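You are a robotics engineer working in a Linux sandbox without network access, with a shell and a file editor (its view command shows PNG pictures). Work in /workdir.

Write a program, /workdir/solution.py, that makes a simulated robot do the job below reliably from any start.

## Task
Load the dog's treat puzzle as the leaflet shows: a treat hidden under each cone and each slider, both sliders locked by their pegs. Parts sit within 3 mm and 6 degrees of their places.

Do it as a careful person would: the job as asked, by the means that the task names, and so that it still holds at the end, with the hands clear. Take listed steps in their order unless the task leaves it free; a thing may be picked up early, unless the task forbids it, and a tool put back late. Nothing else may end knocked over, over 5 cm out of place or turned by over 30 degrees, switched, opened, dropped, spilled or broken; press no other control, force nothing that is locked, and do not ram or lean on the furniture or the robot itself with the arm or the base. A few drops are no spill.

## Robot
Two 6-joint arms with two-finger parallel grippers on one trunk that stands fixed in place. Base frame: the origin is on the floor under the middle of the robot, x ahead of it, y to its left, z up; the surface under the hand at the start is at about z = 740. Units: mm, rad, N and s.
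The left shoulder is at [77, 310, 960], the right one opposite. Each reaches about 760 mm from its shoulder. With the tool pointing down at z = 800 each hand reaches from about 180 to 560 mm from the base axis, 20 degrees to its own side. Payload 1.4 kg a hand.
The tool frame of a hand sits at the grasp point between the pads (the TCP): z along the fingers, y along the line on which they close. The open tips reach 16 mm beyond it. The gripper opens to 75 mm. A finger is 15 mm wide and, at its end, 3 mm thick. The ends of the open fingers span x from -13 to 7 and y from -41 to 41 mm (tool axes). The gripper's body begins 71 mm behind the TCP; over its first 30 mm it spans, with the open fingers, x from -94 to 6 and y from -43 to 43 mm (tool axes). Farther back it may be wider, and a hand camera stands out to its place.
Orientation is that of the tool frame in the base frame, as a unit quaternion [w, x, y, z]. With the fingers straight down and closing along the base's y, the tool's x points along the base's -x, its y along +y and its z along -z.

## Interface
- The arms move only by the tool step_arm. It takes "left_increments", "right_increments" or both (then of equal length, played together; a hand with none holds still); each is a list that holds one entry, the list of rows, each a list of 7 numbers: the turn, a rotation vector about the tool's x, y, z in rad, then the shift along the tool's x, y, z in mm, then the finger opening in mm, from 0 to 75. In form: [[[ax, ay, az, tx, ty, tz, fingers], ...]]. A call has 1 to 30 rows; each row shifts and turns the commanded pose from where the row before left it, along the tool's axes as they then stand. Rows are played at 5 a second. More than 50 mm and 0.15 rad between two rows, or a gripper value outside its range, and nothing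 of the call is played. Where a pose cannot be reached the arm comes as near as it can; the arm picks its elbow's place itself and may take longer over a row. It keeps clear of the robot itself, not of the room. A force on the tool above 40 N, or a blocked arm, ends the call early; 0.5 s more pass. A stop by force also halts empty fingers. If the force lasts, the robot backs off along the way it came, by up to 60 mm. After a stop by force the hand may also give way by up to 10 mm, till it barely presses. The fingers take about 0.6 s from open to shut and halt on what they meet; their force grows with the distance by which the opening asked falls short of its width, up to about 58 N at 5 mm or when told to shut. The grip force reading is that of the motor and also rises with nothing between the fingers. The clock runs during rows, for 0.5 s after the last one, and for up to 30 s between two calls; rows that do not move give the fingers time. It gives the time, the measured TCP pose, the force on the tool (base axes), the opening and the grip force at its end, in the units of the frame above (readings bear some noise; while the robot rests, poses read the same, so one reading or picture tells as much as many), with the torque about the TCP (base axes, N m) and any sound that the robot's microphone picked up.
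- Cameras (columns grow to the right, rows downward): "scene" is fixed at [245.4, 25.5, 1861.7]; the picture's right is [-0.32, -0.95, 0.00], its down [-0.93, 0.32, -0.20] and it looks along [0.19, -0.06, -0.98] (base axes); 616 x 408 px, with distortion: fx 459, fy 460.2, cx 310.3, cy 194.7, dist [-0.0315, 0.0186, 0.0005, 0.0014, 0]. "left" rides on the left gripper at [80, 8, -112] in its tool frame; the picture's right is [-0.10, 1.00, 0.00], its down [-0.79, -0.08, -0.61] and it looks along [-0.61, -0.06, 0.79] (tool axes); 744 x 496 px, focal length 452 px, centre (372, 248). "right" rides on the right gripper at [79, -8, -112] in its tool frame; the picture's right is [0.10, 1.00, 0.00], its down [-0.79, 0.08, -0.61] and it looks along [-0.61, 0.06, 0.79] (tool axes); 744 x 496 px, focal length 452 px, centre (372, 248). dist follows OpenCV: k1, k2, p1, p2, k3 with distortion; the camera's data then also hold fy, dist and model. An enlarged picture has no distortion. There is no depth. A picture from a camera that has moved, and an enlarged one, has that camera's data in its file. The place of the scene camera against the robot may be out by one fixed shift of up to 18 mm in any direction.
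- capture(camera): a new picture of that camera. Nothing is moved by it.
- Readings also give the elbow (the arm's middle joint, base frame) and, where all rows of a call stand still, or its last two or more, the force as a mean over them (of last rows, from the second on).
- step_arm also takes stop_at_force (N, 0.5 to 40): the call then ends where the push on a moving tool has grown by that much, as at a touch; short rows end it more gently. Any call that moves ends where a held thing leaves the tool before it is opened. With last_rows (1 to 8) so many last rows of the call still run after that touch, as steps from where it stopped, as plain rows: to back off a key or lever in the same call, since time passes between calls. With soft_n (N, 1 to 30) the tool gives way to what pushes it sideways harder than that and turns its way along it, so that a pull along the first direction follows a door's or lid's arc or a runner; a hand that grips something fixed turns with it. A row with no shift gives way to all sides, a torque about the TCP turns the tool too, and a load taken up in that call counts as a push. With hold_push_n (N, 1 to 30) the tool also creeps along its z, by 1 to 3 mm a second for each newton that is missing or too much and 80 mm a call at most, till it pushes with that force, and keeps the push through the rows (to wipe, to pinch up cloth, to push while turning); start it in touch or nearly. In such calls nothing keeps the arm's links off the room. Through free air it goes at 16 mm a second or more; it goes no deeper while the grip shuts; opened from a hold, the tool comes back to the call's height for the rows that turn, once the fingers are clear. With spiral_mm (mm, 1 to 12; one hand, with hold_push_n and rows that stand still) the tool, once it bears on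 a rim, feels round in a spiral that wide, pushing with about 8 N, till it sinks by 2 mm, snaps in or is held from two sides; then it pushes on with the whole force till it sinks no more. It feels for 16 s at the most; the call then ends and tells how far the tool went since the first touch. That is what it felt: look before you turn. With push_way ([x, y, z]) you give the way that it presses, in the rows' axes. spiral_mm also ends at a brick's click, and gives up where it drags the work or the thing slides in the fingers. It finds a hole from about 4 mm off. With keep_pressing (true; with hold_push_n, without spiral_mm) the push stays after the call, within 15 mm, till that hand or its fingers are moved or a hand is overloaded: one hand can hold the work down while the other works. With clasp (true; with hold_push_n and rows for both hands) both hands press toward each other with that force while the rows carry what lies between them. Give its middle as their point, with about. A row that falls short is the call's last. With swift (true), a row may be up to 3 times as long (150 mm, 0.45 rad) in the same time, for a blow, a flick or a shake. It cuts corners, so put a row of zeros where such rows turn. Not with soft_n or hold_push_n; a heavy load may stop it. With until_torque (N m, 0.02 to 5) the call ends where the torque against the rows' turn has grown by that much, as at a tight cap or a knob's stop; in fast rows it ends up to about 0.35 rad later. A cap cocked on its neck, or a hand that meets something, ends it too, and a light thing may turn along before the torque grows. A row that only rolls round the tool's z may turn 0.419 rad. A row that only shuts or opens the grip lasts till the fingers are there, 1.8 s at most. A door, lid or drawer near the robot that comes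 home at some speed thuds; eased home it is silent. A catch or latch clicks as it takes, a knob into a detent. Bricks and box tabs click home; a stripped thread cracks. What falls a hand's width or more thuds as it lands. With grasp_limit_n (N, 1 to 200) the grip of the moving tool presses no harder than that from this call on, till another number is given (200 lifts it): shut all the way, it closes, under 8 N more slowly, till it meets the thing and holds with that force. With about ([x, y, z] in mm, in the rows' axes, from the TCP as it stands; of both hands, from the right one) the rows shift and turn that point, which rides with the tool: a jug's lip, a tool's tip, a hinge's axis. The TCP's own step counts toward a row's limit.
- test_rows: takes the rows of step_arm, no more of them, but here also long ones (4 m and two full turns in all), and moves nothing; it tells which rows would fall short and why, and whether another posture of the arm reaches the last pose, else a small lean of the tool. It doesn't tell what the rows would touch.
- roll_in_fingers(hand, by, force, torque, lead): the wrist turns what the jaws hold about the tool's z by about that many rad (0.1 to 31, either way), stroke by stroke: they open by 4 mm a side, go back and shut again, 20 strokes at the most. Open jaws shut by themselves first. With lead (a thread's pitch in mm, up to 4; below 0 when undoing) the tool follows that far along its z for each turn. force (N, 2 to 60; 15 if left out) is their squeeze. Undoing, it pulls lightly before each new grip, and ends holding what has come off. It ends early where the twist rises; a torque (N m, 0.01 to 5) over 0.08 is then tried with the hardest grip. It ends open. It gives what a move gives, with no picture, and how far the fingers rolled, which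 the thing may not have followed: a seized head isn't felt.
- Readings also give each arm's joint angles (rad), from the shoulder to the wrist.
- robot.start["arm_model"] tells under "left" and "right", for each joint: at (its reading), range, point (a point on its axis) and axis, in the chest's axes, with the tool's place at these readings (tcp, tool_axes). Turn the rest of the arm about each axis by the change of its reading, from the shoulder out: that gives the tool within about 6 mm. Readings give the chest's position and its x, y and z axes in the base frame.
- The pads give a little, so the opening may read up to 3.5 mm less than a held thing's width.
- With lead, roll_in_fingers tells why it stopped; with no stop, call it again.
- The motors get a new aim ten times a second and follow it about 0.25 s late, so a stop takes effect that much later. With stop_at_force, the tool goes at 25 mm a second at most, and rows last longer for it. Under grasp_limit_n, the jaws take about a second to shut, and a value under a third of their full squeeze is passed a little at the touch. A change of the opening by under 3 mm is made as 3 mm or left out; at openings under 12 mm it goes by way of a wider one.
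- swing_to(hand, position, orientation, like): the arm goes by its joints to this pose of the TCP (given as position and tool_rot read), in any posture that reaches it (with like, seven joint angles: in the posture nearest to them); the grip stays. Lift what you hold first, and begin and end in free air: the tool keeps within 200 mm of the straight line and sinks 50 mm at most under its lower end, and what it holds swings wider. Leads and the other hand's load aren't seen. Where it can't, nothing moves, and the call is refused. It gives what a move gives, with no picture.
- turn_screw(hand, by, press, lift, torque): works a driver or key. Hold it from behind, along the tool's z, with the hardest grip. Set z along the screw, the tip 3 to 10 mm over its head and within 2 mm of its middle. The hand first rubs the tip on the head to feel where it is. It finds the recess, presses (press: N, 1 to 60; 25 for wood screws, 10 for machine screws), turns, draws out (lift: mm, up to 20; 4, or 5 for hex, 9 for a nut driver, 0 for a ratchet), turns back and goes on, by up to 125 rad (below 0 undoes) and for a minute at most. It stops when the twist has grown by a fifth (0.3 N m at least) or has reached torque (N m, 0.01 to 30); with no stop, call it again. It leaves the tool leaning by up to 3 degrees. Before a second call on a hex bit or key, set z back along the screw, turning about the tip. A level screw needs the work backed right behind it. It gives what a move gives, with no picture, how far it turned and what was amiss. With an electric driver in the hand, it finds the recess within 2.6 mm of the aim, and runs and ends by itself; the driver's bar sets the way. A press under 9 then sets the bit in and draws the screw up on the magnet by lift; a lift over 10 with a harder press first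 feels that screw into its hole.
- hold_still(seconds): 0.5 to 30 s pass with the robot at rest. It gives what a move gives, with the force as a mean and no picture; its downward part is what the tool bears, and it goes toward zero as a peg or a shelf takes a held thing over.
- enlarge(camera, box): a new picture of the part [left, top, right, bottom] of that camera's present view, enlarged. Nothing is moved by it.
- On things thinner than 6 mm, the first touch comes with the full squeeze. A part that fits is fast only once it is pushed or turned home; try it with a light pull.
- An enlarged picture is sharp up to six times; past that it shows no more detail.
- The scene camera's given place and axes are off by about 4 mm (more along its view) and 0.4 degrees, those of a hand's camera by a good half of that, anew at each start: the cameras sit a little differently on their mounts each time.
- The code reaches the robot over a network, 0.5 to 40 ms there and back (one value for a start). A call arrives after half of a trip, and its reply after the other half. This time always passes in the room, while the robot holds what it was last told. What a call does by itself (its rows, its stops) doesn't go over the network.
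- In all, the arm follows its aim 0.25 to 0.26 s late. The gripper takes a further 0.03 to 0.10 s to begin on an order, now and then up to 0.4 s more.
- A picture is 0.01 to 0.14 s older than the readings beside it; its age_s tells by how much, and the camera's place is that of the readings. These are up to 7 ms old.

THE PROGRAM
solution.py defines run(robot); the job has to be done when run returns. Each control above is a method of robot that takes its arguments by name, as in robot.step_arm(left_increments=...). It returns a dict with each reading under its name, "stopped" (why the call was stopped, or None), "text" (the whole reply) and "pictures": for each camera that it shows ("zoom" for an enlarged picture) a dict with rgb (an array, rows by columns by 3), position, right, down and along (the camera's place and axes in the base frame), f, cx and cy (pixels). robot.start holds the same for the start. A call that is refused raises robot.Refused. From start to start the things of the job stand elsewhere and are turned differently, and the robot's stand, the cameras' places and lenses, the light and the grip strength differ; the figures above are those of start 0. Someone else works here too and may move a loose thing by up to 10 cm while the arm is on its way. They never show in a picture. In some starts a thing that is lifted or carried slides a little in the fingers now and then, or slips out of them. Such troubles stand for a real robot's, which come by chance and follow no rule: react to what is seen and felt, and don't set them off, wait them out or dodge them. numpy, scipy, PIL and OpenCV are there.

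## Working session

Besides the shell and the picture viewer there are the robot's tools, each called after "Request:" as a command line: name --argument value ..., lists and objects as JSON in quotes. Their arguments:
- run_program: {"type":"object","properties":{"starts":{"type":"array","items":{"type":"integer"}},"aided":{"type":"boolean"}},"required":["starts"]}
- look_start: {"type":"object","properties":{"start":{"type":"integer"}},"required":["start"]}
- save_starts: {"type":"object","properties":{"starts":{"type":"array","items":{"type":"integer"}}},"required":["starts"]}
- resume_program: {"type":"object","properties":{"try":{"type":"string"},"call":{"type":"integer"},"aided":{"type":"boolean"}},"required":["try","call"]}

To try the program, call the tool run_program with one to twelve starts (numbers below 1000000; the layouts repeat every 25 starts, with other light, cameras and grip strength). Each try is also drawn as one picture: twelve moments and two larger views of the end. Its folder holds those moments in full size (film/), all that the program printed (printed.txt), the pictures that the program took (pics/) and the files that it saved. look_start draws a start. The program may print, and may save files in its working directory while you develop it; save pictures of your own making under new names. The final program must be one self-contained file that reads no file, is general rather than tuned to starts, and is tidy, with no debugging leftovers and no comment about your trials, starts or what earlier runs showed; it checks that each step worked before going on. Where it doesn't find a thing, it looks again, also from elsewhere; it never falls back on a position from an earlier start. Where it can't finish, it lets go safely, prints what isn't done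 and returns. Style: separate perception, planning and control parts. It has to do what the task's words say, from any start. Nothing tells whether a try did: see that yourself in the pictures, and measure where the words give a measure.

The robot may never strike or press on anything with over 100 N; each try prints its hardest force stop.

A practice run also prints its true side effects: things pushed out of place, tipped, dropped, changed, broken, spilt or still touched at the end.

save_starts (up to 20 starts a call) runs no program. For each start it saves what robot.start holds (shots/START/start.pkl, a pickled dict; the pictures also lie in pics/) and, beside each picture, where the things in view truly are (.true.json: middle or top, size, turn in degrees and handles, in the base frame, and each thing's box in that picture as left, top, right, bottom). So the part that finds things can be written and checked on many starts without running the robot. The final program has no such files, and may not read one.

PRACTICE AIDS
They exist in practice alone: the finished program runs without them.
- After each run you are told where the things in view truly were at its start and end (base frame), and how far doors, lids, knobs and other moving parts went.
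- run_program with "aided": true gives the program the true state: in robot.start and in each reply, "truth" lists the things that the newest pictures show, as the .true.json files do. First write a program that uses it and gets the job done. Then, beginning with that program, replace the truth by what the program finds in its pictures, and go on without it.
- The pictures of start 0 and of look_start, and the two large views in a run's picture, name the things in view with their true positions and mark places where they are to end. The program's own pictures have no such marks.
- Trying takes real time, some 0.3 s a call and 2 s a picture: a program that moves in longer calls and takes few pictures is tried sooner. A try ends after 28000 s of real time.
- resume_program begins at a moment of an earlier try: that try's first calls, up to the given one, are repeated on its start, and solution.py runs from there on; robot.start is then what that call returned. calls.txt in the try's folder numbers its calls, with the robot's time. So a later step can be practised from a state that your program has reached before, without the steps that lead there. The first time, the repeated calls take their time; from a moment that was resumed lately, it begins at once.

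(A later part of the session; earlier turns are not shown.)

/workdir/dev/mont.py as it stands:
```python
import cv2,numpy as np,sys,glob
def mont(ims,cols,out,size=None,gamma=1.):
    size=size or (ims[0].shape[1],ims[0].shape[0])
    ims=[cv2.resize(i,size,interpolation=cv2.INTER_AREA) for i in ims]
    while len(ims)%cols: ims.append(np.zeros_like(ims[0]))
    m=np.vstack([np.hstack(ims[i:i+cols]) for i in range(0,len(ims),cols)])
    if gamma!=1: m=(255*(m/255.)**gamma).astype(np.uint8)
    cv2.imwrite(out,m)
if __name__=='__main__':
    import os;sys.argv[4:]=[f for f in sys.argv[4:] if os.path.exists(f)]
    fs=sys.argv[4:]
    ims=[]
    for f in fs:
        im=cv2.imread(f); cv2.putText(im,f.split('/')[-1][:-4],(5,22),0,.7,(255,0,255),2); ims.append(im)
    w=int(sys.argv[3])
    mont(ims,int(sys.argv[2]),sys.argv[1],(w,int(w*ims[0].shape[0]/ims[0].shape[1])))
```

Request:
run_program --starts '[37,38,39,40,41,42,43,45,46,47,48,69]'

```text
start 37: the program ran to its end; ended at 805 s after 531 calls; force stops 0; side effects: none; picture: runs/059_start37/film.png
truly, at the start (base frame, mm): puzzle board middle [504.0, -181.0, 756.0], turned 162.0 degrees; round dog treat middle [426.0, 129.0, 746.0], turned 75.0 degrees; round dog treat middle [417.0, 202.0, 746.0], turned 32.0 degrees; round dog treat middle [587.0, 305.0, 746.0], turned -118.0 degrees; round dog treat middle [495.0, -380.0, 746.0], turned -135.0 degrees; round dog treat middle [280.0, -322.0, 746.0], turned 164.0 degrees; puzzle cone middle [561.0, 17.0, 764.0], turned -68.0 degrees; puzzle cone middle [495.0, 106.0, 764.0], turned -65.0 degrees; puzzle cone middle [491.0, -488.0, 764.0], turned -69.0 degrees; puzzle slider middle [711.0, 88.0, 756.0], turned -65.0 degrees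; locking peg middle [607.0, 122.0, 765.0], turned -25.0 degrees; puzzle slider middle [661.0, -394.0, 756.0], turned -171.0 degrees; locking peg middle [569.0, -428.0, 765.0], turned 6.0 degrees; flower block middle [415.0, 815.0, 749.0], turned -90.0 degrees
truly, at the end (base frame, mm): puzzle board middle [504.0, -181.0, 756.0], turned 162.0 degrees; puzzle cone middle [609.0, -164.0, 786.0], turned -96.0 degrees; puzzle cone middle [429.0, -103.0, 786.0], turned -114.0 degrees; puzzle cone middle [520.0, -134.0, 786.0], turned -87.0 degrees; puzzle slider middle [443.0, -213.0, 778.0], turned 162.0 degrees; locking peg middle [403.0, -201.0, 773.0], turned -44.0 degrees; puzzle slider middle [533.0, -244.0, 778.0], turned 162.0 degrees; locking peg middle [574.0, -257.0, 773.0], turned 49.0 degrees
The puzzle is loaded.

start 38: the program ran to its end; ended at 1049 s after 757 calls; force stops 0; side effects: none; picture: runs/059_start38/film.png
truly, at the start (base frame, mm): puzzle board middle [425.0, -189.0, 756.0], turned -176.0 degrees; round dog treat middle [371.0, 18.0, 746.0], turned -103.0 degrees; round dog treat middle [432.0, -29.0, 746.0], turned -23.0 degrees; round dog treat middle [366.0, 179.0, 746.0], turned 31.0 degrees; round dog treat middle [343.0, -361.0, 746.0], turned 4.0 degrees; round dog treat middle [367.0, -459.0, 746.0], turned 76.0 degrees; puzzle cone middle [491.0, 37.0, 764.0], turned -112.0 degrees; puzzle cone middle [510.0, 132.0, 764.0], turned -85.0 degrees; puzzle cone middle [477.0, -460.0, 764.0], turned 155.0 degrees; puzzle slider middle [609.0, 0.0, 756.0], turned 117.0 degrees; locking peg middle [611.0, 88.0, 765.0], turned 69.0 degrees; puzzle slider middle [593.0, -539.0, 756.0], turned -79.0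 degrees; locking peg middle [578.0, -384.0, 765.0], turned -176.0 degrees; flower block middle [365.0, 815.0, 749.0], turned -90.0 degrees
truly, at the end (base frame, mm): puzzle board middle [425.0, -189.0, 756.0], turned -176.0 degrees; puzzle cone middle [517.0, -132.0, 786.0], turned -68.0 degrees; puzzle cone middle [327.0, -146.0, 786.0], turned -102.0 degrees; puzzle cone middle [422.0, -139.0, 786.0], turned 48.0 degrees; puzzle slider middle [381.0, -242.0, 778.0], turned -174.0 degrees; locking peg middle [339.0, -245.0, 773.0], turned -25.0 degrees; puzzle slider middle [476.0, -235.0, 778.0], turned 3.0 degrees; locking peg middle [518.0, -232.0, 773.0], turned -122.0 degrees
Looking again: the slider does not go in.
Looking again: the left arm's move ended early (left hand out of reach, approached as far as the arm can).
Looking again: the left arm's move ended early (left hand out of reach, approached as far as the arm can).
Looking again: the left arm's move ended early (left hand out of reach, approached as far as the arm can).
Looking again: the left arm's move ended early (left hand out of reach, approached as far as the arm can).
The puzzle is loaded.

start 39: the program ran to its end; ended at 1033 s after 637 calls; force stops 0; side effects: none; picture: runs/059_start39/film.png
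truly, at the start (base frame, mm): puzzle board middle [455.0, -148.0, 756.0], turned 16.0 degrees; round dog treat middle [367.0, 71.0, 746.0], turned -33.0 degrees; round dog treat middle [451.0, 75.0, 746.0], turned -116.0 degrees; round dog treat middle [481.0, 232.0, 746.0], turned -105.0 degrees; round dog treat middle [395.0, -406.0, 746.0], turned -121.0 degrees; round dog treat middle [475.0, -460.0, 746.0], turned -138.0 degrees; puzzle cone middle [520.0, 50.0, 764.0], turned 172.0 degrees; puzzle cone middle [565.0, 127.0, 764.0], turned -20.0 degrees; puzzle cone middle [696.0, -497.0, 764.0], turned 3.0 degrees; puzzle slider middle [651.0, 49.0, 756.0], turned 81.0 degrees; locking peg middle [733.0, 190.0, 765.0], turned -118.0 degrees; puzzle slider middle [722.0, -376.0, 756.0], turned 29.0 degrees; locking peg middle [447.0, -352.0, 765.0], turned 13.0 degrees
truly, at the end (base frame, mm): puzzle board middle [455.0, -148.0, 756.0], turned 16.0 degrees; round dog treat middle [468.0, -196.0, 754.0], turned -105.0 degrees; puzzle cone middle [561.0, -171.0, 786.0], turned 138.0 degrees; puzzle cone middle [377.0, -223.0, 786.0], turned -74.0 degrees; puzzle cone middle [470.0, -197.0, 786.0], turned 121.0 degrees; puzzle slider middle [396.0, -114.0, 778.0], turned 16.0 degrees; locking peg middle [528.0, -76.0, 773.0], turned -142.0 degrees; puzzle slider middle [489.0, -88.0, 778.0], turned 16.0 degrees; locking peg middle [355.0, -125.0, 773.0], turned 29.0 degrees
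The puzzle is loaded.

start 40: the program ran to its end; ended at 870 s after 638 calls; force stops 0; side effects: none; picture: runs/059_start40/film.png
truly, at the start (base frame, mm): puzzle board middle [505.0, -49.0, 756.0], turned 3.0 degrees; round dog treat middle [365.0, 161.0, 746.0], turned -166.0 degrees; round dog treat middle [410.0, 222.0, 746.0], turned -111.0 degrees; round dog treat middle [312.0, 151.0, 746.0], turned -80.0 degrees; round dog treat middle [461.0, -277.0, 746.0], turned -19.0 degrees; round dog treat middle [539.0, -381.0, 746.0], turned 137.0 degrees; puzzle cone middle [490.0, 160.0, 764.0], turned -55.0 degrees; puzzle cone middle [513.0, 292.0, 764.0], turned 47.0 degrees; puzzle cone middle [608.0, -442.0, 764.0], turned -121.0 degrees; puzzle slider middle [636.0, 162.0, 756.0], turned 6.0 degrees; locking peg middle [649.0, 264.0, 765.0], turned 20.0 degrees; puzzle slider middle [646.0, -228.0, 756.0], turned -62.0 degrees; locking peg middle [561.0, -260.0, 765.0], turned -3.0 degrees
truly, at the end (base frame, mm): puzzle board middle [505.0, -49.0, 756.0], turned 3.0 degrees; puzzle cone middle [413.0, -103.0, 786.0], turned -113.0 degrees; puzzle cone middle [507.0, -99.0, 786.0], turned 9.0 degrees; puzzle cone middle [603.0, -94.0, 786.0], turned -99.0 degrees; puzzle slider middle [551.0, 4.0, 778.0], turned 3.0 degrees; locking peg middle [594.0, 5.0, 773.0], turned -8.0 degrees; puzzle slider middle [456.0, -2.0, 778.0], turned 3.0 degrees; locking peg middle [413.0, -4.0, 773.0], turned -1.0 degrees
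The puzzle is loaded.

start 41: the program ran to its end; ended at 997 s after 747 calls; force stops 0; side effects: none; picture: runs/059_start41/film.png
truly, at the start (base frame, mm): puzzle board middle [533.0, -160.0, 756.0], turned 174.0 degrees; round dog treat middle [307.0, -56.0, 746.0], turned 160.0 degrees; round dog treat middle [376.0, 188.0, 746.0], turned -74.0 degrees; round dog treat middle [590.0, 175.0, 746.0], turned 146.0 degrees; round dog treat middle [328.0, -358.0, 746.0], turned -149.0 degrees; round dog treat middle [389.0, -358.0, 746.0], turned -94.0 degrees; puzzle cone middle [565.0, 17.0, 764.0], turned -152.0 degrees; puzzle cone middle [493.0, 145.0, 764.0], turned 57.0 degrees; puzzle cone middle [440.0, -447.0, 764.0], turned -19.0 degrees; puzzle slider middle [680.0, 15.0, 756.0], turned 155.0 degrees; locking peg middle [669.0, 141.0, 765.0], turned 82.0 degrees; puzzle slider middle [572.0, -339.0, 756.0], turned 23.0 degrees; locking peg middle [481.0, -356.0, 765.0], turned -108.0 degrees
truly, at the end (base frame, mm): puzzle board middle [533.0, -160.0, 756.0], turned 174.0 degrees; puzzle cone middle [634.0, -120.0, 786.0], turned -148.0 degrees; puzzle cone middle [445.0, -101.0, 786.0], turned 8.0 degrees; puzzle cone middle [538.0, -111.0, 786.0], turned 15.0 degrees; puzzle slider middle [575.0, -216.0, 778.0], turned -6.0 degrees; locking peg middle [438.0, -199.0, 773.0], turned 46.0 degrees; puzzle slider middle [480.0, -205.0, 778.0], turned -5.0 degrees; locking peg middle [617.0, -219.0, 773.0], turned -84.0 degrees
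Looking again: the right arm's move ended early (stopped in row 6 (right hand): the held thing left the tool; the commanded pose is now the measured one).
The puzzle is loaded.

start 42: the program ran to its end; ended at 841 s after 569 calls; force stops 0; side effects: none; picture: runs/059_start42/film.png
truly, at the start (base frame, mm): puzzle board middle [498.0, -145.0, 756.0], turned 21.0 degrees; round dog treat middle [265.0, 14.0, 746.0], turned -35.0 degrees; round dog treat middle [368.0, 100.0, 746.0], turned -90.0 degrees; round dog treat middle [301.0, 243.0, 746.0], turned 86.0 degrees; round dog treat middle [460.0, -332.0, 746.0], turned 168.0 degrees; round dog treat middle [347.0, -508.0, 746.0], turned -30.0 degrees; puzzle cone middle [513.0, 57.0, 764.0], turned -113.0 degrees; puzzle cone middle [503.0, 143.0, 764.0], turned -179.0 degrees; puzzle cone middle [535.0, -480.0, 764.0], turned -47.0 degrees; puzzle slider middle [605.0, 56.0, 756.0], turned -162.0 degrees; locking peg middle [584.0, 151.0, 765.0], turned -5.0 degrees; puzzle slider middle [659.0, -398.0, 756.0], turned 23.0 degrees; locking peg middle [498.0, -390.0, 765.0], turned -118.0 degrees; flower block middle [365.0, 815.0, 749.0], turned -90.0 degrees
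truly, at the end (base frame, mm): puzzle board middle [498.0, -145.0, 756.0], turned 21.0 degrees; round dog treat middle [428.0, -226.0, 754.0], turned -15.0 degrees; puzzle cone middle [604.0, -158.0, 786.0], turned -133.0 degrees; puzzle cone middle [516.0, -192.0, 786.0], turned 72.0 degrees; puzzle cone middle [427.0, -226.0, 786.0], turned 80.0 degrees; puzzle slider middle [437.0, -116.0, 778.0], turned -159.0 degrees; locking peg middle [397.0, -130.0, 773.0], turned 5.0 degrees; puzzle slider middle [526.0, -81.0, 778.0], turned 22.0 degrees; locking peg middle [565.0, -66.0, 773.0], turned -128.0 degrees; flower block middle [365.0, 815.0, 749.0], turned -90.0 degrees
Looking again: the right arm's move ended early (stopped in row 7 (right hand): the held thing left the tool; the commanded pose is now the measured one).
The puzzle is loaded.

start 43: the program ran to its end; ended at 914 s after 671 calls; force stops 0; side effects: none; picture: runs/059_start43/film.png
truly, at the start (base frame, mm): puzzle board middle [499.0, -245.0, 756.0], turned -6.0 degrees; round dog treat middle [393.0, -87.0, 746.0], turned -134.0 degrees; round dog treat middle [263.0, -7.0, 746.0], turned -170.0 degrees; round dog treat middle [483.0, 86.0, 746.0], turned 123.0 degrees; round dog treat middle [495.0, -399.0, 746.0], turned 28.0 degrees; round dog treat middle [456.0, -490.0, 746.0], turned 133.0 degrees; puzzle cone middle [512.0, 27.0, 764.0], turned -90.0 degrees; puzzle cone middle [614.0, 99.0, 764.0], turned -173.0 degrees; puzzle cone middle [526.0, -521.0, 764.0], turned 18.0 degrees; puzzle slider middle [566.0, -55.0, 756.0], turned 37.0 degrees; locking peg middle [510.0, 175.0, 765.0], turned -105.0 degrees; puzzle slider middle [617.0,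 -442.0, 756.0], turned -105.0 degrees; locking peg middle [554.0, -409.0, 765.0], turned -77.0 degrees; flower block middle [365.0, 765.0, 749.0], turned -90.0 degrees
truly, at the end (base frame, mm): puzzle board middle [499.0, -245.0, 756.0], turned -6.0 degrees; puzzle cone middle [494.0, -294.0, 786.0], turned -94.0 degrees; puzzle cone middle [399.0, -284.0, 786.0], turned 180.0 degrees; puzzle cone middle [589.0, -305.0, 786.0], turned 22.0 degrees; puzzle slider middle [552.0, -200.0, 778.0], turned -7.0 degrees; locking peg middle [416.0, -186.0, 773.0], turned -151.0 degrees; puzzle slider middle [457.0, -190.0, 778.0], turned 175.0 degrees; locking peg middle [595.0, -205.0, 773.0], turned -54.0 degrees; flower block middle [365.0, 765.0, 749.0], turned -90.0 degrees
The puzzle is loaded.

start 45: the program ran to its end; ended at 839 s after 588 calls; force stops 0; side effects: none; picture: runs/059_start45/film.png
truly, at the start (base frame, mm): puzzle board middle [517.0, -208.0, 756.0], turned 86.0 degrees; round dog treat middle [330.0, -50.0, 746.0], turned -13.0 degrees; round dog treat middle [506.0, 108.0, 746.0], turned -71.0 degrees; round dog treat middle [344.0, 55.0, 746.0], turned -106.0 degrees; round dog treat middle [343.0, -330.0, 746.0], turned -20.0 degrees; round dog treat middle [357.0, -465.0, 746.0], turned -128.0 degrees; puzzle cone middle [553.0, 18.0, 764.0], turned -137.0 degrees; puzzle cone middle [592.0, 122.0, 764.0], turned 14.0 degrees; puzzle cone middle [477.0, -487.0, 764.0], turned 146.0 degrees; puzzle slider middle [680.0, 69.0, 756.0], turned -179.0 degrees; locking peg middle [535.0, 197.0, 765.0], turned -100.0 degrees; puzzle slider middle [608.0, -474.0, 756.0], turned 7.0 degrees; locking peg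 middle [475.0, -410.0, 765.0], turned 152.0 degrees; flower block middle [415.0, 765.0, 749.0], turned -90.0 degrees
truly, at the end (base frame, mm): puzzle board middle [517.0, -208.0, 756.0], turned 86.0 degrees; puzzle cone middle [573.0, -117.0, 786.0], turned 179.0 degrees; puzzle cone middle [567.0, -211.0, 786.0], turned -140.0 degrees; puzzle cone middle [561.0, -307.0, 786.0], turned 123.0 degrees; puzzle slider middle [464.0, -253.0, 778.0], turned -94.0 degrees; locking peg middle [472.0, -116.0, 773.0], turned -154.0 degrees; puzzle slider middle [471.0, -158.0, 778.0], turned 86.0 degrees; locking peg middle [461.0, -295.0, 773.0], turned 179.0 degrees
The puzzle is loaded.

start 46: the program ran to its end; ended at 595 s after 384 calls; force stops 0; side effects: dp slide is still touched; picture: runs/059_start46/film.png
truly, at the start (base frame, mm): puzzle board middle [433.0, -73.0, 756.0], turned 11.0 degrees; round dog treat middle [480.0, 178.0, 746.0], turned 107.0 degrees; round dog treat middle [362.0, 227.0, 746.0], turned 45.0 degrees; round dog treat middle [374.0, 344.0, 746.0], turned 42.0 degrees; round dog treat middle [410.0, -312.0, 746.0], turned 29.0 degrees; round dog treat middle [298.0, -337.0, 746.0], turned -105.0 degrees; puzzle cone middle [454.0, 112.0, 764.0], turned -77.0 degrees; puzzle cone middle [446.0, 277.0, 764.0], turned -152.0 degrees; puzzle cone middle [673.0, -445.0, 764.0], turned 143.0 degrees; puzzle slider middle [642.0, 156.0, 756.0], turned 12.0 degrees; locking peg middle [552.0, 205.0, 765.0], turned 93.0 degrees; puzzle slider middle [606.0, -289.0, 756.0], turned -75.0 degrees; locking peg middle [513.0, -286.0, 765.0], turned -119.0 degrees
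truly, at the end (base frame, mm): puzzle board middle [433.0, -72.0, 756.0], turned 11.0 degrees; round dog treat middle [441.0, -121.0, 754.0], turned 147.0 degrees; round dog treat middle [471.0, -15.0, 754.0], turned -94.0 degrees; round dog treat middle [350.0, -140.0, 754.0], turned 39.0 degrees; round dog treat middle [538.0, -104.0, 754.0], turned -21.0 degrees; round dog treat middle [377.0, -32.0, 754.0], turned 6.0 degrees; puzzle cone middle [454.0, 112.0, 764.0], turned -77.0 degrees; puzzle cone middle [446.0, 277.0, 764.0], turned -152.0 degrees; puzzle cone middle [673.0, -445.0, 764.0], turned 143.0 degrees; puzzle slider middle [642.0, 156.0, 756.0], turned 12.0 degrees; locking peg middle [552.0, 205.0, 765.0], turned 93.0 degrees; puzzle slider middle [273.0, -438.0, 827.0], turned -84.0 degrees; locking peg middle [513.0, -286.0, 765.0], turned -119.0 degrees
Looking again: the slider has shifted in the fingers.
Looking again: the slider has shifted in the fingers.
Looking again: the slider has shifted in the fingers.
Looking again: the slider has shifted in the fingers.
Looking again: the slider has shifted in the fingers.
Looking again: the slider has shifted in the fingers.
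Looking again: the right arm's move ended early (right hand out of reach, approached as far as the arm can).
Looking again: the right arm's move ended early (right hand out of reach, approached as far as the arm can).
Looking again: the right arm's move ended early (right hand out of reach, approached as far as the arm can).
Looking again: the right arm's move ended early (right hand out of reach, approached as far as the arm can).
Looking again: the right arm's move ended early (right hand out of reach, approached as far as the arm can).
Looking again: the right arm's move ended early (right hand out of reach, approached as far as the arm can).
Looking again: the right arm's move ended early (right hand out of reach, approached as far as the arm can).
Looking again: the right arm's move ended early (right hand out of reach, approached as far as the arm can).
Not done: the slider 1 is not in its place; the peg behind slider 1 is not in its place; the slider 2 is not in its place; the peg behind slider 2 is not in its place; the cone 1 is not in its place; the cone 2 is not in its place; the cone 3 is not in its place.

start 47: the program ran to its end; ended at 1311 s after 781 calls; force stops 0; side effects: none; picture: runs/059_start47/film.png
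truly, at the start (base frame, mm): puzzle board middle [469.0, -55.0, 756.0], turned -178.0 degrees; round dog treat middle [375.0, 163.0, 746.0], turned 105.0 degrees; round dog treat middle [545.0, 251.0, 746.0], turned 81.0 degrees; round dog treat middle [452.0, 286.0, 746.0], turned -5.0 degrees; round dog treat middle [360.0, -219.0, 746.0], turned -17.0 degrees; round dog treat middle [362.0, -275.0, 746.0], turned 169.0 degrees; puzzle cone middle [505.0, 121.0, 764.0], turned -111.0 degrees; puzzle cone middle [549.0, 357.0, 764.0], turned -111.0 degrees; puzzle cone middle [465.0, -290.0, 764.0], turned -148.0 degrees; puzzle slider middle [606.0, 104.0, 756.0], turned 32.0 degrees; locking peg middle [607.0, 196.0, 765.0], turned -168.0 degrees; puzzle slider middle [606.0, -273.0, 756.0], turned -91.0 degrees; locking peg middle [517.0, -217.0, 765.0], turned -13.0 degrees
truly, at the end (base frame, mm): puzzle board middle [469.0, -55.0, 756.0], turned -178.0 degrees; round dog treat middle [468.0, -6.0, 754.0], turned 139.0 degrees; round dog treat middle [544.0, 252.0, 746.0], turned 81.0 degrees; round dog treat middle [373.0, -8.0, 754.0], turned 108.0 degrees; round dog treat middle [519.0, -105.0, 754.0], turned -24.0 degrees; round dog treat middle [423.0, -107.0, 754.0], turned -40.0 degrees; puzzle cone middle [505.0, 121.0, 764.0], turned -111.0 degrees; puzzle cone middle [549.0, 357.0, 764.0], turned -111.0 degrees; puzzle cone middle [465.0, -290.0, 764.0], turned -148.0 degrees; puzzle slider middle [606.0, 104.0, 756.0], turned 32.0 degrees; locking peg middle [607.0, 196.0, 765.0], turned -168.0 degrees; puzzle slider middle [606.0, -273.0, 756.0], turned -91.0 degrees; locking peg middle [517.0, -217.0, 765.0], turned -13.0 degrees
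Looking again: the treat is not in the fingers.
Looking again: the treat is not in the fingers.
Looking again: the treat is not in the fingers.
Looking again: the treat is not in the fingers.
Looking again: the treat is not in the fingers.
Looking again: the treat is not in the fingers.
Looking again: the treat is not in the fingers.
Looking again: the treat is not in the fingers.
Looking again: the left arm's move ended early (stopped in row 3 (left hand): the held thing left the tool; the commanded pose is now the measured one).
Looking again: the treat is not where it should be.
Looking again: the treat is not in the fingers.
Looking again: the treat is not in the fingers.
Looking again: the treat is not in the fingers.
Looking again: the left arm's move ended early (stopped in row 3 (left hand): the held thing left the tool; the commanded pose is now the measured one).
Looking again: the treat is not in the fingers.
Looking again: the treat is not in the fingers.
Looking again: the treat is not in the fingers.
Looking again: no loose treat is to be seen.
Looking again: no loose treat is to be seen.
Looking again: no loose treat is to be seen.
Looking again: no loose treat is to be seen.
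Looking again: no loose treat is to be seen.
Looking again: no loose treat is to be seen.
Looking again: no loose treat is to be seen.
Looking again: no loose treat is to be seen.
Looking again: no loose treat is to be seen.
Looking again: no loose treat is to be seen.
Looking again: no loose treat is to be seen.
Looking again: no loose treat is to be seen.
Not done: the slider 1 is not in its place; the peg behind slider 1 is not in its place; the slider 2 is not in its place; the peg behind slider 2 is not in its place; the treat under cone 1 is not in its place; the cone 1 is not in its place; the cone 2 is not in its place; the cone 3 is not in its place.

start 48: the program ran to its end; ended at 1100 s after 754 calls; force stops 0; side effects: none; picture: runs/059_start48/film.png
truly, at the start (base frame, mm): puzzle board middle [527.0, -97.0, 756.0], turned -167.0 degrees; round dog treat middle [344.0, 80.0, 746.0], turned -164.0 degrees; round dog treat middle [349.0, 150.0, 746.0], turned 107.0 degrees; round dog treat middle [373.0, 234.0, 746.0], turned -5.0 degrees; round dog treat middle [268.0, -176.0, 746.0], turned -130.0 degrees; round dog treat middle [444.0, -273.0, 746.0], turned 62.0 degrees; puzzle cone middle [513.0, 97.0, 764.0], turned 170.0 degrees; puzzle cone middle [474.0, 225.0, 764.0], turned 160.0 degrees; puzzle cone middle [490.0, -458.0, 764.0], turned -84.0 degrees; puzzle slider middle [557.0, 186.0, 756.0], turned 145.0 degrees; locking peg middle [661.0, 113.0, 765.0], turned -3.0 degrees; puzzle slider middle [624.0, -369.0, 756.0], turned 69.0 degrees; locking peg middle [615.0, -296.0, 765.0], turned 157.0 degrees
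truly, at the end (base frame, mm): puzzle board middle [527.0, -97.0, 756.0], turned -167.0 degrees; round dog treat middle [606.0, -27.0, 754.0], turned 102.0 degrees; puzzle cone middle [609.0, -27.0, 786.0], turned 172.0 degrees; puzzle cone middle [422.0, -70.0, 786.0], turned -158.0 degrees; puzzle cone middle [515.0, -49.0, 786.0], turned -52.0 degrees; puzzle slider middle [585.0, -135.0, 778.0], turned 12.0 degrees; locking peg middle [450.0, -166.0, 773.0], turned 125.0 degrees; puzzle slider middle [491.0, -157.0, 778.0], turned 13.0 degrees; locking peg middle [625.0, -126.0, 773.0], turned -161.0 degrees
Looking again: the left arm's move ended early (stopped in row 4 (left hand): the held thing left the tool; the commanded pose is now the measured one).
The puzzle is loaded.

start 69: the program ran to its end; ended at 952 s after 696 calls; force stops 0; side effects: none; picture: runs/059_start69/film.png
truly, at the start (base frame, mm): puzzle board middle [439.0, -213.0, 756.0], turned -174.0 degrees; round dog treat middle [377.0, 14.0, 746.0], turned -103.0 degrees; round dog treat middle [446.0, 60.0, 746.0], turned -112.0 degrees; round dog treat middle [373.0, 88.0, 746.0], turned -44.0 degrees; round dog treat middle [446.0, -441.0, 746.0], turned -53.0 degrees; round dog treat middle [520.0, -545.0, 746.0], turned -139.0 degrees; puzzle cone middle [536.0, -24.0, 764.0], turned -118.0 degrees; puzzle cone middle [533.0, 141.0, 764.0], turned -86.0 degrees; puzzle cone middle [626.0, -581.0, 764.0], turned -146.0 degrees; puzzle slider middle [640.0, -6.0, 756.0], turned -17.0 degrees; locking peg middle [785.0, 97.0, 765.0], turned 70.0 degrees; puzzle slider middle [631.0, -417.0, 756.0], turned 111.0 degrees; locking peg middle [552.0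, -425.0, 765.0], turned 179.0 degrees
truly, at the end (base frame, mm): puzzle board middle [439.0, -213.0, 756.0], turned -174.0 degrees; puzzle cone middle [434.0, -163.0, 786.0], turned 158.0 degrees; puzzle cone middle [339.0, -171.0, 786.0], turned -150.0 degrees; puzzle cone middle [528.0, -153.0, 786.0], turned -173.0 degrees; puzzle slider middle [396.0, -267.0, 778.0], turned -176.0 degrees; locking peg middle [355.0, -271.0, 773.0], turned 86.0 degrees; puzzle slider middle [492.0, -257.0, 778.0], turned -175.0 degrees; locking peg middle [534.0, -253.0, 773.0], turned -116.0 degrees
The puzzle is loaded.
```

```bash
cd /workdir/runs/059_start46; n=$(grep -n "TRANSFER.*slider'" log.txt | head -1 | cut -d: -f1); tail -n +$n log.txt | grep -v "seated\|fit board\|SURVEY\|refind" | cut -c1-200 | head -110
```

```text
[218] TRANSFER ('right', 'slider', array([ 617.8 , -291.56,  740.  ]), 'tilt', 25, 'slider 1', np.float64(0.08))
[218] PICK
[220]   step r n=4 t=354  F=[-2.  -0.5  1. ] w=42.4 g=0.0 lag [-0.63 -1.08  0.03] q [ -1.  51.  68.  37.  -9. -18.]
[221]  slide [-0.17 -0.09 -0.36] 0.96
[222]  fit slider 225/246 [-0.64  0.01 -3.73 -0.4  -0.73  0.4 ] at [ 617.23 -292.38  740.04]
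[223]   step r n=9 t=356  F=[-1.4  0.  -0.2] w=42.4 g=0.0 lag [-0.9  -0.75  0.46] q [ -0.  56.  67.  34.  -7. -15.]
[224]  fit slider 215/243 [-0.13  0.1   0.23 -0.   -0.33  0.22] at [ 617.22 -292.71  740.26]
[225]   step r n=8 t=359  F=[-2.  -0.2  1.4] w=42.4 g=0.0 lag [-0.4   0.54  0.27] q [  0.  59.  64.  33.  -7. -15.]
[226]  fit slider 213/228 [ 0.14 -0.05  0.08  0.02  0.38  0.08] at [ 617.24 -292.34  740.34]
[227]   step r n=3 t=362 {'grasp_limit_n': 20} F=[-0.8 -0.8 -0.5] w=21.0 g=16.9 lag [-0.1   0.24 -0.23] q [  0.  59.  64.  32.  -7. -14.]
[228]   step r n=7 t=364  F=[ 0.3 -1.1 -1.5] w=21.0 g=16.1 lag [ 0.9  -0.6  -3.04] q [  0.  58.  62.  36.  -7. -14.]
[229]  fit slider 163/192 [-0.01  0.04  0.17  0.04 -0.02  0.33] at [ 618.14 -293.03  762.64]
[229]   held [ 9.85 -0.03 31.48] ax [-0.43  0.   -0.91] on board [ 130.65 -247.09   22.64] axis [0.35 0.66] yaw 93.8
[229] PLACE
[230]   step r n=25 t=369  F=[ 0.7  0.1 -0.2] w=21.0 g=16.7 lag [ 1.66 -1.45 -2.07] q [ 42.  14. 118.  35. -22. -57.]
[232]  fit slider 174/193 [-0.11  0.14  0.16 -0.23  0.57 -0.39] at [303.91 -51.97 822.55]
[232]   held [ 9.47  0.09 32.08] ax [-0.43 -0.   -0.9 ] on board [-133.68   46.59   82.3 ] axis [0.18 0.66] yaw 179.8
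[232] ALIGN
[233]   step r n=12 t=373  F=[0.5 0.1 0.1] w=21.0 g=16.2 lag [ 0.72 -0.15 -0.41] q [ 42.  19. 123.  24. -23. -57.]
[235]  fit slider 155/194 [-0.09  0.05  0.05 -0.11  0.23 -0.2 ] at [303.67 -48.44 779.65]
[235]   held [ 9.33  0.16 32.37] ax [-0.43 -0.   -0.9 ] on board [-133.51   50.02   39.47] axis [-0.26  0.26] yaw -179.9
[235] INSERT
[235] ALIGN
[236]   step r n=4 t=374  F=[-0.7 -0.1 -0.2] w=21.0 g=16.1 lag [0.52 0.32 0.09] q [ 42.  20. 123.  23. -23. -57.]
[238]  fit slider 158/194 [-0.02 -0.01  0.01  0.   -0.01 -0.  ] at [303.75 -48.16 776.28]
[238]   held [ 9.34  0.16 32.37] ax [-0.43 -0.   -0.9 ] on board [-133.81   51.2    36.22] axis [-0.18  0.07] yaw -179.9
[239]   step r n=4 t=376  F=[ 0.   0.4 -1.1] w=21.0 g=16.4 lag [-0.16  1.23 -0.07] q [ 42.  20. 123.  23. -23. -57.]
[241]  fit slider 169/192 [ 0.17 -0.14 -0.23  0.28 -0.78  0.54] at [304.04 -49.03 776.51]
[241]   held [ 9.84  0.03 31.53] ax [-0.43 -0.   -0.9 ] on board [-133.61   49.95   36.36] axis [-0.33  0.03] yaw 179.9
[242]   step r n=9 t=379  F=[-0.5 -0.1  3.4] w=21.0 g=16.4 lag [0.15 1.47 2.5 ] q [ 42.  21. 123.  22. -24. -57.]
[242] STIR 2
[243]   step r n=21 t=384  F=[0.5 0.5 2.5] w=21.0 g=15.9 lag [0.15 1.97 0.6 ] q [ 42.  21. 123.  22. -24. -57.]
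[243] SEAT
[244]   step r n=7 t=386  F=[-2.2 -1.7 11.2] w=21.0 g=16.3 lag [-0.18  1.62  3.03] q [ 41.  22. 123.  21. -24. -57.]
[246]  fit slider 91/159 [-0.43 -0.08 -0.44  0.05  0.13 -0.33] at [303.19 -44.64 763.38]
[247]  SEARCH slider 186/205 [-16.67  -3.89  -0.49   1.63  -7.35   2.18]
[248]  fit slider 170/204 [ 0.09  0.3   0.3   0.02 -0.69  0.42] at [304.8  -52.8  766.31]
[248] SETBACK the slider has shifted in the fingers
[248] PLACE
[249]   step r n=12 t=391  F=[0.7 1.  0.3] w=21.0 g=16.3 lag [ 0.5  -0.63 -0.68] q [ 34.  11. 127.  24. -40. -62.]
[251]  fit slider 164/203 [-0.1  -0.13 -0.43  0.    0.29 -0.11] at [302.82 -51.35 824.21]
[251]   held [15.84 -0.14 25.77] ax [-0.67  0.01 -0.74] on board [-136.24   49.26   83.52] axis [0.13 0.36] yaw 179.7
[251] ALIGN
[252]   step r n=12 t=394  F=[-0.5 -0.1  0.8] w=21.0 g=16.4 lag [ 0.46 -0.61  1.56] q [ 33.  18. 130.  14. -40. -62.]
[254]  fit slider 145/205 [-0.06  0.03  0.1  -0.06  0.17 -0.06] at [305.26 -50.66 782.18]
[255]  SEARCH slider 177/205 [-0.1   0.02  0.1  -0.14  0.4  -0.17]
[256]  fit slider 157/205 [ 0.08  0.04 -0.2   0.09 -0.36  0.14] at [305.29 -50.8  782.21]
[256]   held [15.75 -0.11 25.93] ax [-0.67  0.01 -0.74] on board [-133.02   48.59   42.63] axis [0.12 0.44] yaw 179.8
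[256] INSERT
[256] ALIGN
[257]   step r n=5 t=398  F=[-0.4  0.1  1. ] w=21.0 g=16.6 lag [ 0.36  0.32 -0.82] q [ 33.  19. 131.  11. -40. -62.]
[259]  fit slider 139/205 [-0.05  0.06 -0.04 -0.07  0.17 -0.04] at [304.35 -48.83 774.72]
[259]   held [15.99 -0.11 25.56] ax [-0.67  0.01 -0.74] on board [-133.17   49.54   35.62] axis [-0.09 -0.24] yaw 179.5
[260]   step r n=8 t=400  F=[ 0.1 -0.8  4.5] w=21.0 g=16.9 lag [-0.22  2.81  2.44] q [ 34.  20. 132.   9. -41. -62.]
[260] STIR 2
[261]   step r n=21 t=405  F=[ 0.6 -0.7  1.3] w=21.0 g=16.4 lag [-0.22  2.11  0.74] q [ 33.  21. 132.   9. -41. -62.]
[261] SEAT
[262]   step r n=7 t=407  F=[-1.1 -4.7 12.1] w=21.0 g=16.3 lag [-1.38  3.02  3.83] q [ 33.  22. 132.   7. -43. -62.]
[264]  fit slider 110/167 [ 0.07  0.12  0.57  0.53 -2.5   1.61] at [302.   -45.08 765.3 ]
[265]  SEARCH slider 174/190 [-21.02  -4.42   0.11   0.49  -3.72  -0.96]
[266]  fit slider 160/191 [ 0.08 -0.08 -0.31  0.31 -1.48  0.56] at [302.28 -47.78 763.29]
[266] SETBACK the slider has shifted in the fingers
[266] SET_DOWN
[267]   step r n=17 t=414  F=[-0.1  0.1  0.4] w=21.0 g=16.8 lag [-0.57 -0.04  1.36] q [ 60.  39. 113. -22. -27. -20.]
[268]  fit slider 141/216 [-0.03  0.04  0.21  0.02  0.83 -0.15] at [269.46 176.62 769.55]
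[269]  SEARCH slider 185/216 [-0.04 -0.01 -0.28  0.41 -0.95  0.09]
[270]  fit slider 162/216 [ 0.04 -0.09 -0.49  0.08 -1.05  0.18] at [269.94 173.79 769.96]
[270]   held [20.9  -0.24 20.31] ax [-0.9   0.01 -0.44] on board [-123.78  276.78   29.96] axis [1.37 8.28] yaw 168.9
[271]   step r n=13 t=419  F=[-0.4 -1.9  2.2] w=21.0 g=16.2 lag [-0.73  0.99  1.79] q [ 61.  44. 112. -27. -27. -20.]
[271] RELEASE
[272]   step r n=3 t=421  F=[0.4 0.3 0.6] w=32.0 g=0.1 lag [-0.73 -0.01  0.79] q [ 60.  44. 113. -28. -27. -20.]
[273]   step r n=8 t=423  F=[ 1.6  0.6 -1.2] w=32.0 g=0.1 lag [-0.97 -0.13 -1.92] q [ 61.  40. 113. -23. -27. -20.]
[274]   step r n=8 t=425  F=[ 0.2  0.4 -0.3] w=32.0 g=0.1 lag [-0.88  0.25 -1.45] q [ 61.  34. 112. -17. -27. -20.]
[276]   step r n=17 t=435  F=[ 0.9 -1.2  0.4] w=32.0 g=0.1 lag [-4.2   1.26 -1.21] q [-91. -12. 118.  63.  -0.  -1.]
[282] TRANSFER ('right', 'slider', array([269.75, 171.92, 740.  ]), 'tilt', 20, 'slider 1', np.float64(0.03))
[282] PICK
[284]   step r n=23 t=456  F=[-0.2 -1.5  0.2] w=42.0 g=0.1 lag [ 3.37 -0.76  0.96] q [ 66.  48.  73.  40.  -6. -14.]
[285]  slide [0.53 2.8  4.54] 0.95
[286]  fit slider 215/249 [ 0.47  0.18  0.55  0.07  0.87 -0.51] at [270.35 175.6  744.03]
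[287]   step r n=8 t=459  F=[-0.4 -0.9  0. ] w=42.0 g=0.1 lag [ 1.19 -0.08  0.39] q [ 66.  52.  71.  37.  -7. -14.]
[288]  fit slider 216/244 [ 0.04  0.13 -0.16 -1.92  1.46 -0.02] at [268.43 177.06 744.01]
[289]   step r n=8 t=461  F=[-0.6 -2.  -0.5] w=42.0 g=0.1 lag [ 0.25 -0.38 -0.27] q [ 67.  56.  70.  36.  -6. -14.]
[290]  fit slider 206/225 [-0.14  0.08  0.56 -0.13  0.54 -0.15] at [268.3  177.6  743.86]
[291]   step r n=3 t=464 {'grasp_limit_n': 20} F=[ 0.7 -0.9  0.1] w=20.8 g=15.6 lag [ 0.95  0.72 -0.67] q [ 67.  56.  70.  35.  -6. -14.]
[292]   step r n=7 t=466  F=[ 0.7  1.9 -0.9] w=20.8 g=15.8 lag [ 0.06  0.01 -0.84] q [ 67.  54.  68.  39.  -6. -14.]
[293]  fit slider 162/187 [ 0.49  0.25  0.05 -0.26 -0.34  0.32] at [269.14 177.   768.33]
[293]   held [ 8.35  0.2  31.65] ax [-0.34 -0.01 -0.94] on board [-124.    280.06   28.33] axis [ 0.4  -0.76] yaw -9.8
[293] PLACE
[294]   step r n=18 t=471  F=[ 1.1  1.2 -0.2] w=20.8 g=15.9 lag [ 0.43  0.74 -1.71] q [ 45.  15. 116.  35. -15. -45.]
[296]  fit slider 167/186 [ 0.08  0.01  0.05 -0.01  0.03  0.01] at [302.94 -50.18 823.32]
[296]   held [ 8.32  0.22 31.65] ax [-0.34 -0.01 -0.94] on board [-134.85   49.58   82.76] axis [-0.13  0.35] yaw 0.1
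[296] ALIGN
[297]   step r n=12 t=474  F=[-0.7  0.   0.6] w=20.8 g=16.0 lag [-1.31  0.03  0.12] q [ 45.  20. 121.  25. -15. -45.]
[299]  fit slider 160/186 [ 0.15 -0.1  -0.12  0.06 -0.03  0.09] at [302.39 -49.43 780.77]
[299]   held [ 8.31  0.16 31.55] ax [-0.34 -0.   -0.94] on board [-135.22   50.45   40.64] axis [-0.2   0.01] yaw 0.1
[299] INSERT
[299] ALIGN
[300]   step r n=4 t=476  F=[ 0.4 -0.7 -0.3] w=20.8 g=16.2 lag [0.02 0.28 0.66] q [ 45.  21. 121.  24. -15. -45.]
[302]  fit slider 163/186 [0.01 0.   0.01 0.   0.   0.  ] at [303.74 -49.37 776.8 ]
[302]   held [ 8.31  0.15 31.55] ax [-0.34 -0.   -0.94] on board [-134.21   50.26   36.86] axis [-0.13  0.11] yaw 0.1
[303]   step r n=9 t=478  F=[-1.8  0.4  4.5] w=20.9 g=16.9 lag [0.42 1.82 2.  ] q [ 45.  22. 121.  23. -16. -45.]
[303] SEAT
[304]   step r n=8 t=481  F=[-3.  -1.1 12.6] w=21.0 g=17.6 lag [-0.48  2.32  4.02] q [ 45.  23. 121.  21. -17. -45.]
[306]  fit slider 114/182 [-0.18  0.22 -0.36 -0.13  0.22 -0.2 ] at [303.38 -44.56 764.26]
[307]  SEARCH slider 171/191 [-16.15  -2.04   1.01   0.91  -7.43   2.22]
[308]  fit slider 168/190 [-0.15 -0.14 -0.    0.02 -0.08  0.01] at [304.44 -52.3  766.68]
[308] SETBACK the slider has shifted in the fingers
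[308] PLACE
[309]   step r n=12 t=486  F=[ 1.3  0.4 -0.5] w=20.9 g=16.5 lag [ 1.06 -1.05 -1.98] q [ 37.   9. 127.  21. -30. -47.]
[311]  fit slider 157/194 [-0.23  1.    0.11 -0.43  0.24 -0.27] at [303.01 -51.78 822.75]
```

```bash
cd /workdir/runs/059_start46; awk '/^\[3(1[1-9]|[2-9][0-9])\]/' log.txt | grep -v "seated\|fit board\|SURVEY\|refind\|fit slider\|ALIGN\|INSERT\|slide " | cut -c1-175 | tail -52; cd d; python3 /workdir/dev/mont.py /tmp/m.png 2 760 0240_board.jpg 0241_slider.jpg 0245_board.jpg 0248_slider.jpg
```

```text
[350]   step r n=8 t=528  F=[-2.1 -1.2  7. ] w=21.0 g=16.8 lag [0.26 1.76 2.  ] q [ 45.  22. 125.  16. -14. -37.]
[350] SEAT
[351]   step r n=8 t=530  F=[-3.1 -2.6 17.1] w=21.1 g=17.1 lag [0.12 1.42 5.32] q [ 45.  22. 125.  15. -15. -37.]
[354]  SEARCH slider 171/201 [-15.81   0.53  -2.19  -0.24  -4.99   0.98]
[355] SETBACK the slider has shifted in the fingers
[356]   step r n=8 t=535  F=[ 0.9 -0.2 -0.9] w=20.9 g=17.2 lag [ 0.02  1.12 -0.96] q [ 45.  17. 122.  22. -15. -37.]
[357]   step r n=21 t=540  F=[ 0.  -1.   0.6] w=20.9 g=16.8 lag [-0.01 -0.48 -0.81] q [-37.  -3. 143.  21. -12. -29.]
[357] LET_GO
[358]   TEXT right hand out of reach, approached as far as the arm can: row 11 (row 11: the arm would meet the robot's body; short by 4.0 mm and 0.0 rad)
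[358] SETBACK the right arm's move ended early (right hand out of reach, approached as far as the arm can)
[359]   step r n=8 t=544  F=[ 0.6 -0.4  0. ] w=20.9 g=16.9 lag [ 1.65 -0.27 -0.03] q [-36.  -3. 143.  20. -12. -28.]
[360]   step r n=3 t=546  F=[ 0.3 -0.7 -1.7] w=20.9 g=16.9 lag [ 1.59  0.13 -1.33] q [-36.  -3. 143.  20. -12. -28.]
[360] LET_GO
[361]   TEXT right hand out of reach, approached as far as the arm can: row 12 (row 12: the arm would meet the robot's body; short by 4.0 mm and 0.0 rad)
[361] SETBACK the right arm's move ended early (right hand out of reach, approached as far as the arm can)
[362]   step r n=8 t=551  F=[ 0.1  0.2 -0.6] w=20.9 g=16.9 lag [ 0.45 -1.66 -1.03] q [-36.  -2. 143.  19. -12. -28.]
[363]   step r n=3 t=552  F=[ 1.3  0.4 -0.6] w=20.9 g=16.6 lag [-0.31 -1.67 -0.73] q [-37.  -3. 143.  21. -12. -29.]
[363] LET_GO
[364]   TEXT right hand out of reach, approached as far as the arm can: row 12 (row 12: the arm would meet the robot's body; short by 5.0 mm and 0.0 rad)
[364] SETBACK the right arm's move ended early (right hand out of reach, approached as far as the arm can)
[365]   step r n=8 t=557  F=[ 0.3 -0.3 -0.2] w=20.9 g=16.6 lag [ 0.95  0.24 -1.63] q [-37.  -2. 143.  20. -12. -29.]
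[366]   step r n=3 t=558  F=[ 0.  -0.2 -1. ] w=20.9 g=16.4 lag [ 0.49  0.13 -1.21] q [-36.  -3. 143.  21. -12. -29.]
[366] LET_GO
[367]   TEXT right hand out of reach, approached as far as the arm can: row 11 (row 11: the arm would meet the robot's body; short by 4.0 mm and 0.0 rad)
[367] SETBACK the right arm's move ended early (right hand out of reach, approached as far as the arm can)
[368]   step r n=8 t=563  F=[ 0.   0.3 -0.7] w=20.9 g=16.4 lag [-0.85 -0.27 -2.03] q [-36.  -3. 144.  19. -12. -28.]
[369]   step r n=3 t=564  F=[ 0.6  0.2 -0.4] w=20.9 g=17.5 lag [-0.41 -0.77 -0.93] q [-37.  -3. 143.  20. -12. -29.]
[369] LET_GO
[370]   TEXT right hand out of reach, approached as far as the arm can: row 12 (row 12: the arm would meet the robot's body; short by 4.0 mm and 0.0 rad)
[370] SETBACK the right arm's move ended early (right hand out of reach, approached as far as the arm can)
[371]   step r n=8 t=569  F=[-0.1 -0.5  1. ] w=20.9 g=16.7 lag [ 1.05  0.73 -1.23] q [-36.  -3. 144.  19. -12. -28.]
[372]   step r n=3 t=570  F=[-0.2 -0.3 -0.2] w=20.9 g=16.7 lag [ 0.99  0.73 -1.33] q [-36.  -3. 143.  20. -12. -28.]
[372] LET_GO
[373]   TEXT right hand out of reach, approached as far as the arm can: row 11 (row 11: the arm would meet the robot's body; short by 4.0 mm and 0.0 rad)
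[373] SETBACK the right arm's move ended early (right hand out of reach, approached as far as the arm can)
[374]   step r n=8 t=575  F=[ 0.8  0.5 -0.4] w=20.9 g=16.5 lag [-0.05 -0.37 -2.33] q [-36.  -3. 143.  19. -12. -28.]
[375]   step r n=3 t=577  F=[ 0.9  1.4 -0.5] w=20.9 g=17.3 lag [-0.91 -1.07 -2.23] q [-37.  -3. 143.  20. -12. -28.]
[375] LET_GO
[376]   TEXT right hand out of reach, approached as far as the arm can: row 11 (row 11: the arm would meet the robot's body; short by 5.0 mm and 0.0 rad)
[376] SETBACK the right arm's move ended early (right hand out of reach, approached as far as the arm can)
[377]   step r n=8 t=582  F=[ 0.1 -0.3 -1.4] w=20.9 g=16.2 lag [ 0.55 -0.57 -0.03] q [-36.  -3. 143.  20. -12. -28.]
[378]   step r n=3 t=583  F=[ 1.1 -0.5 -0.5] w=20.9 g=16.6 lag [-0.7  -0.67  0.18] q [-36.  -3. 143.  21. -12. -28.]
[378] LET_GO
[379]   TEXT right hand out of reach, approached as far as the arm can: row 12 (row 12: the arm would meet the robot's body; short by 4.0 mm and 0.0 rad)
[379] SETBACK the right arm's move ended early (right hand out of reach, approached as far as the arm can)
[380]   step r n=8 t=588  F=[-1.2  0.4 -0.4] w=20.9 g=17.2 lag [ 0.55  0.54 -1.33] q [-36.  -3. 144.  19. -12. -28.]
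[381]   step r n=3 t=589  F=[ 0.  -0.8 -0.5] w=20.9 g=17.2 lag [ 0.3  -0.17 -1.42] q [-36.  -3. 143.  20. -12. -28.]
[381] LET_GO
[382]   TEXT right hand out of reach, approached as far as the arm can: row 11 (row 11: the arm would meet the robot's body; short by 4.0 mm and 0.0 rad)
[382] SETBACK the right arm's move ended early (right hand out of reach, approached as far as the arm can)
[383]   step r n=8 t=594  F=[ 0.5  0.5 -0.2] w=20.9 g=16.6 lag [ 0.75 -0.67 -0.53] q [-36.  -3. 143.  20. -12. -28.]
[384]   step r n=3 t=595  F=[ 0.8  0.1 -1.7] w=20.9 g=16.8 lag [-0.   -1.27 -1.22] q [-37.  -3. 143.  20. -12. -28.]
```

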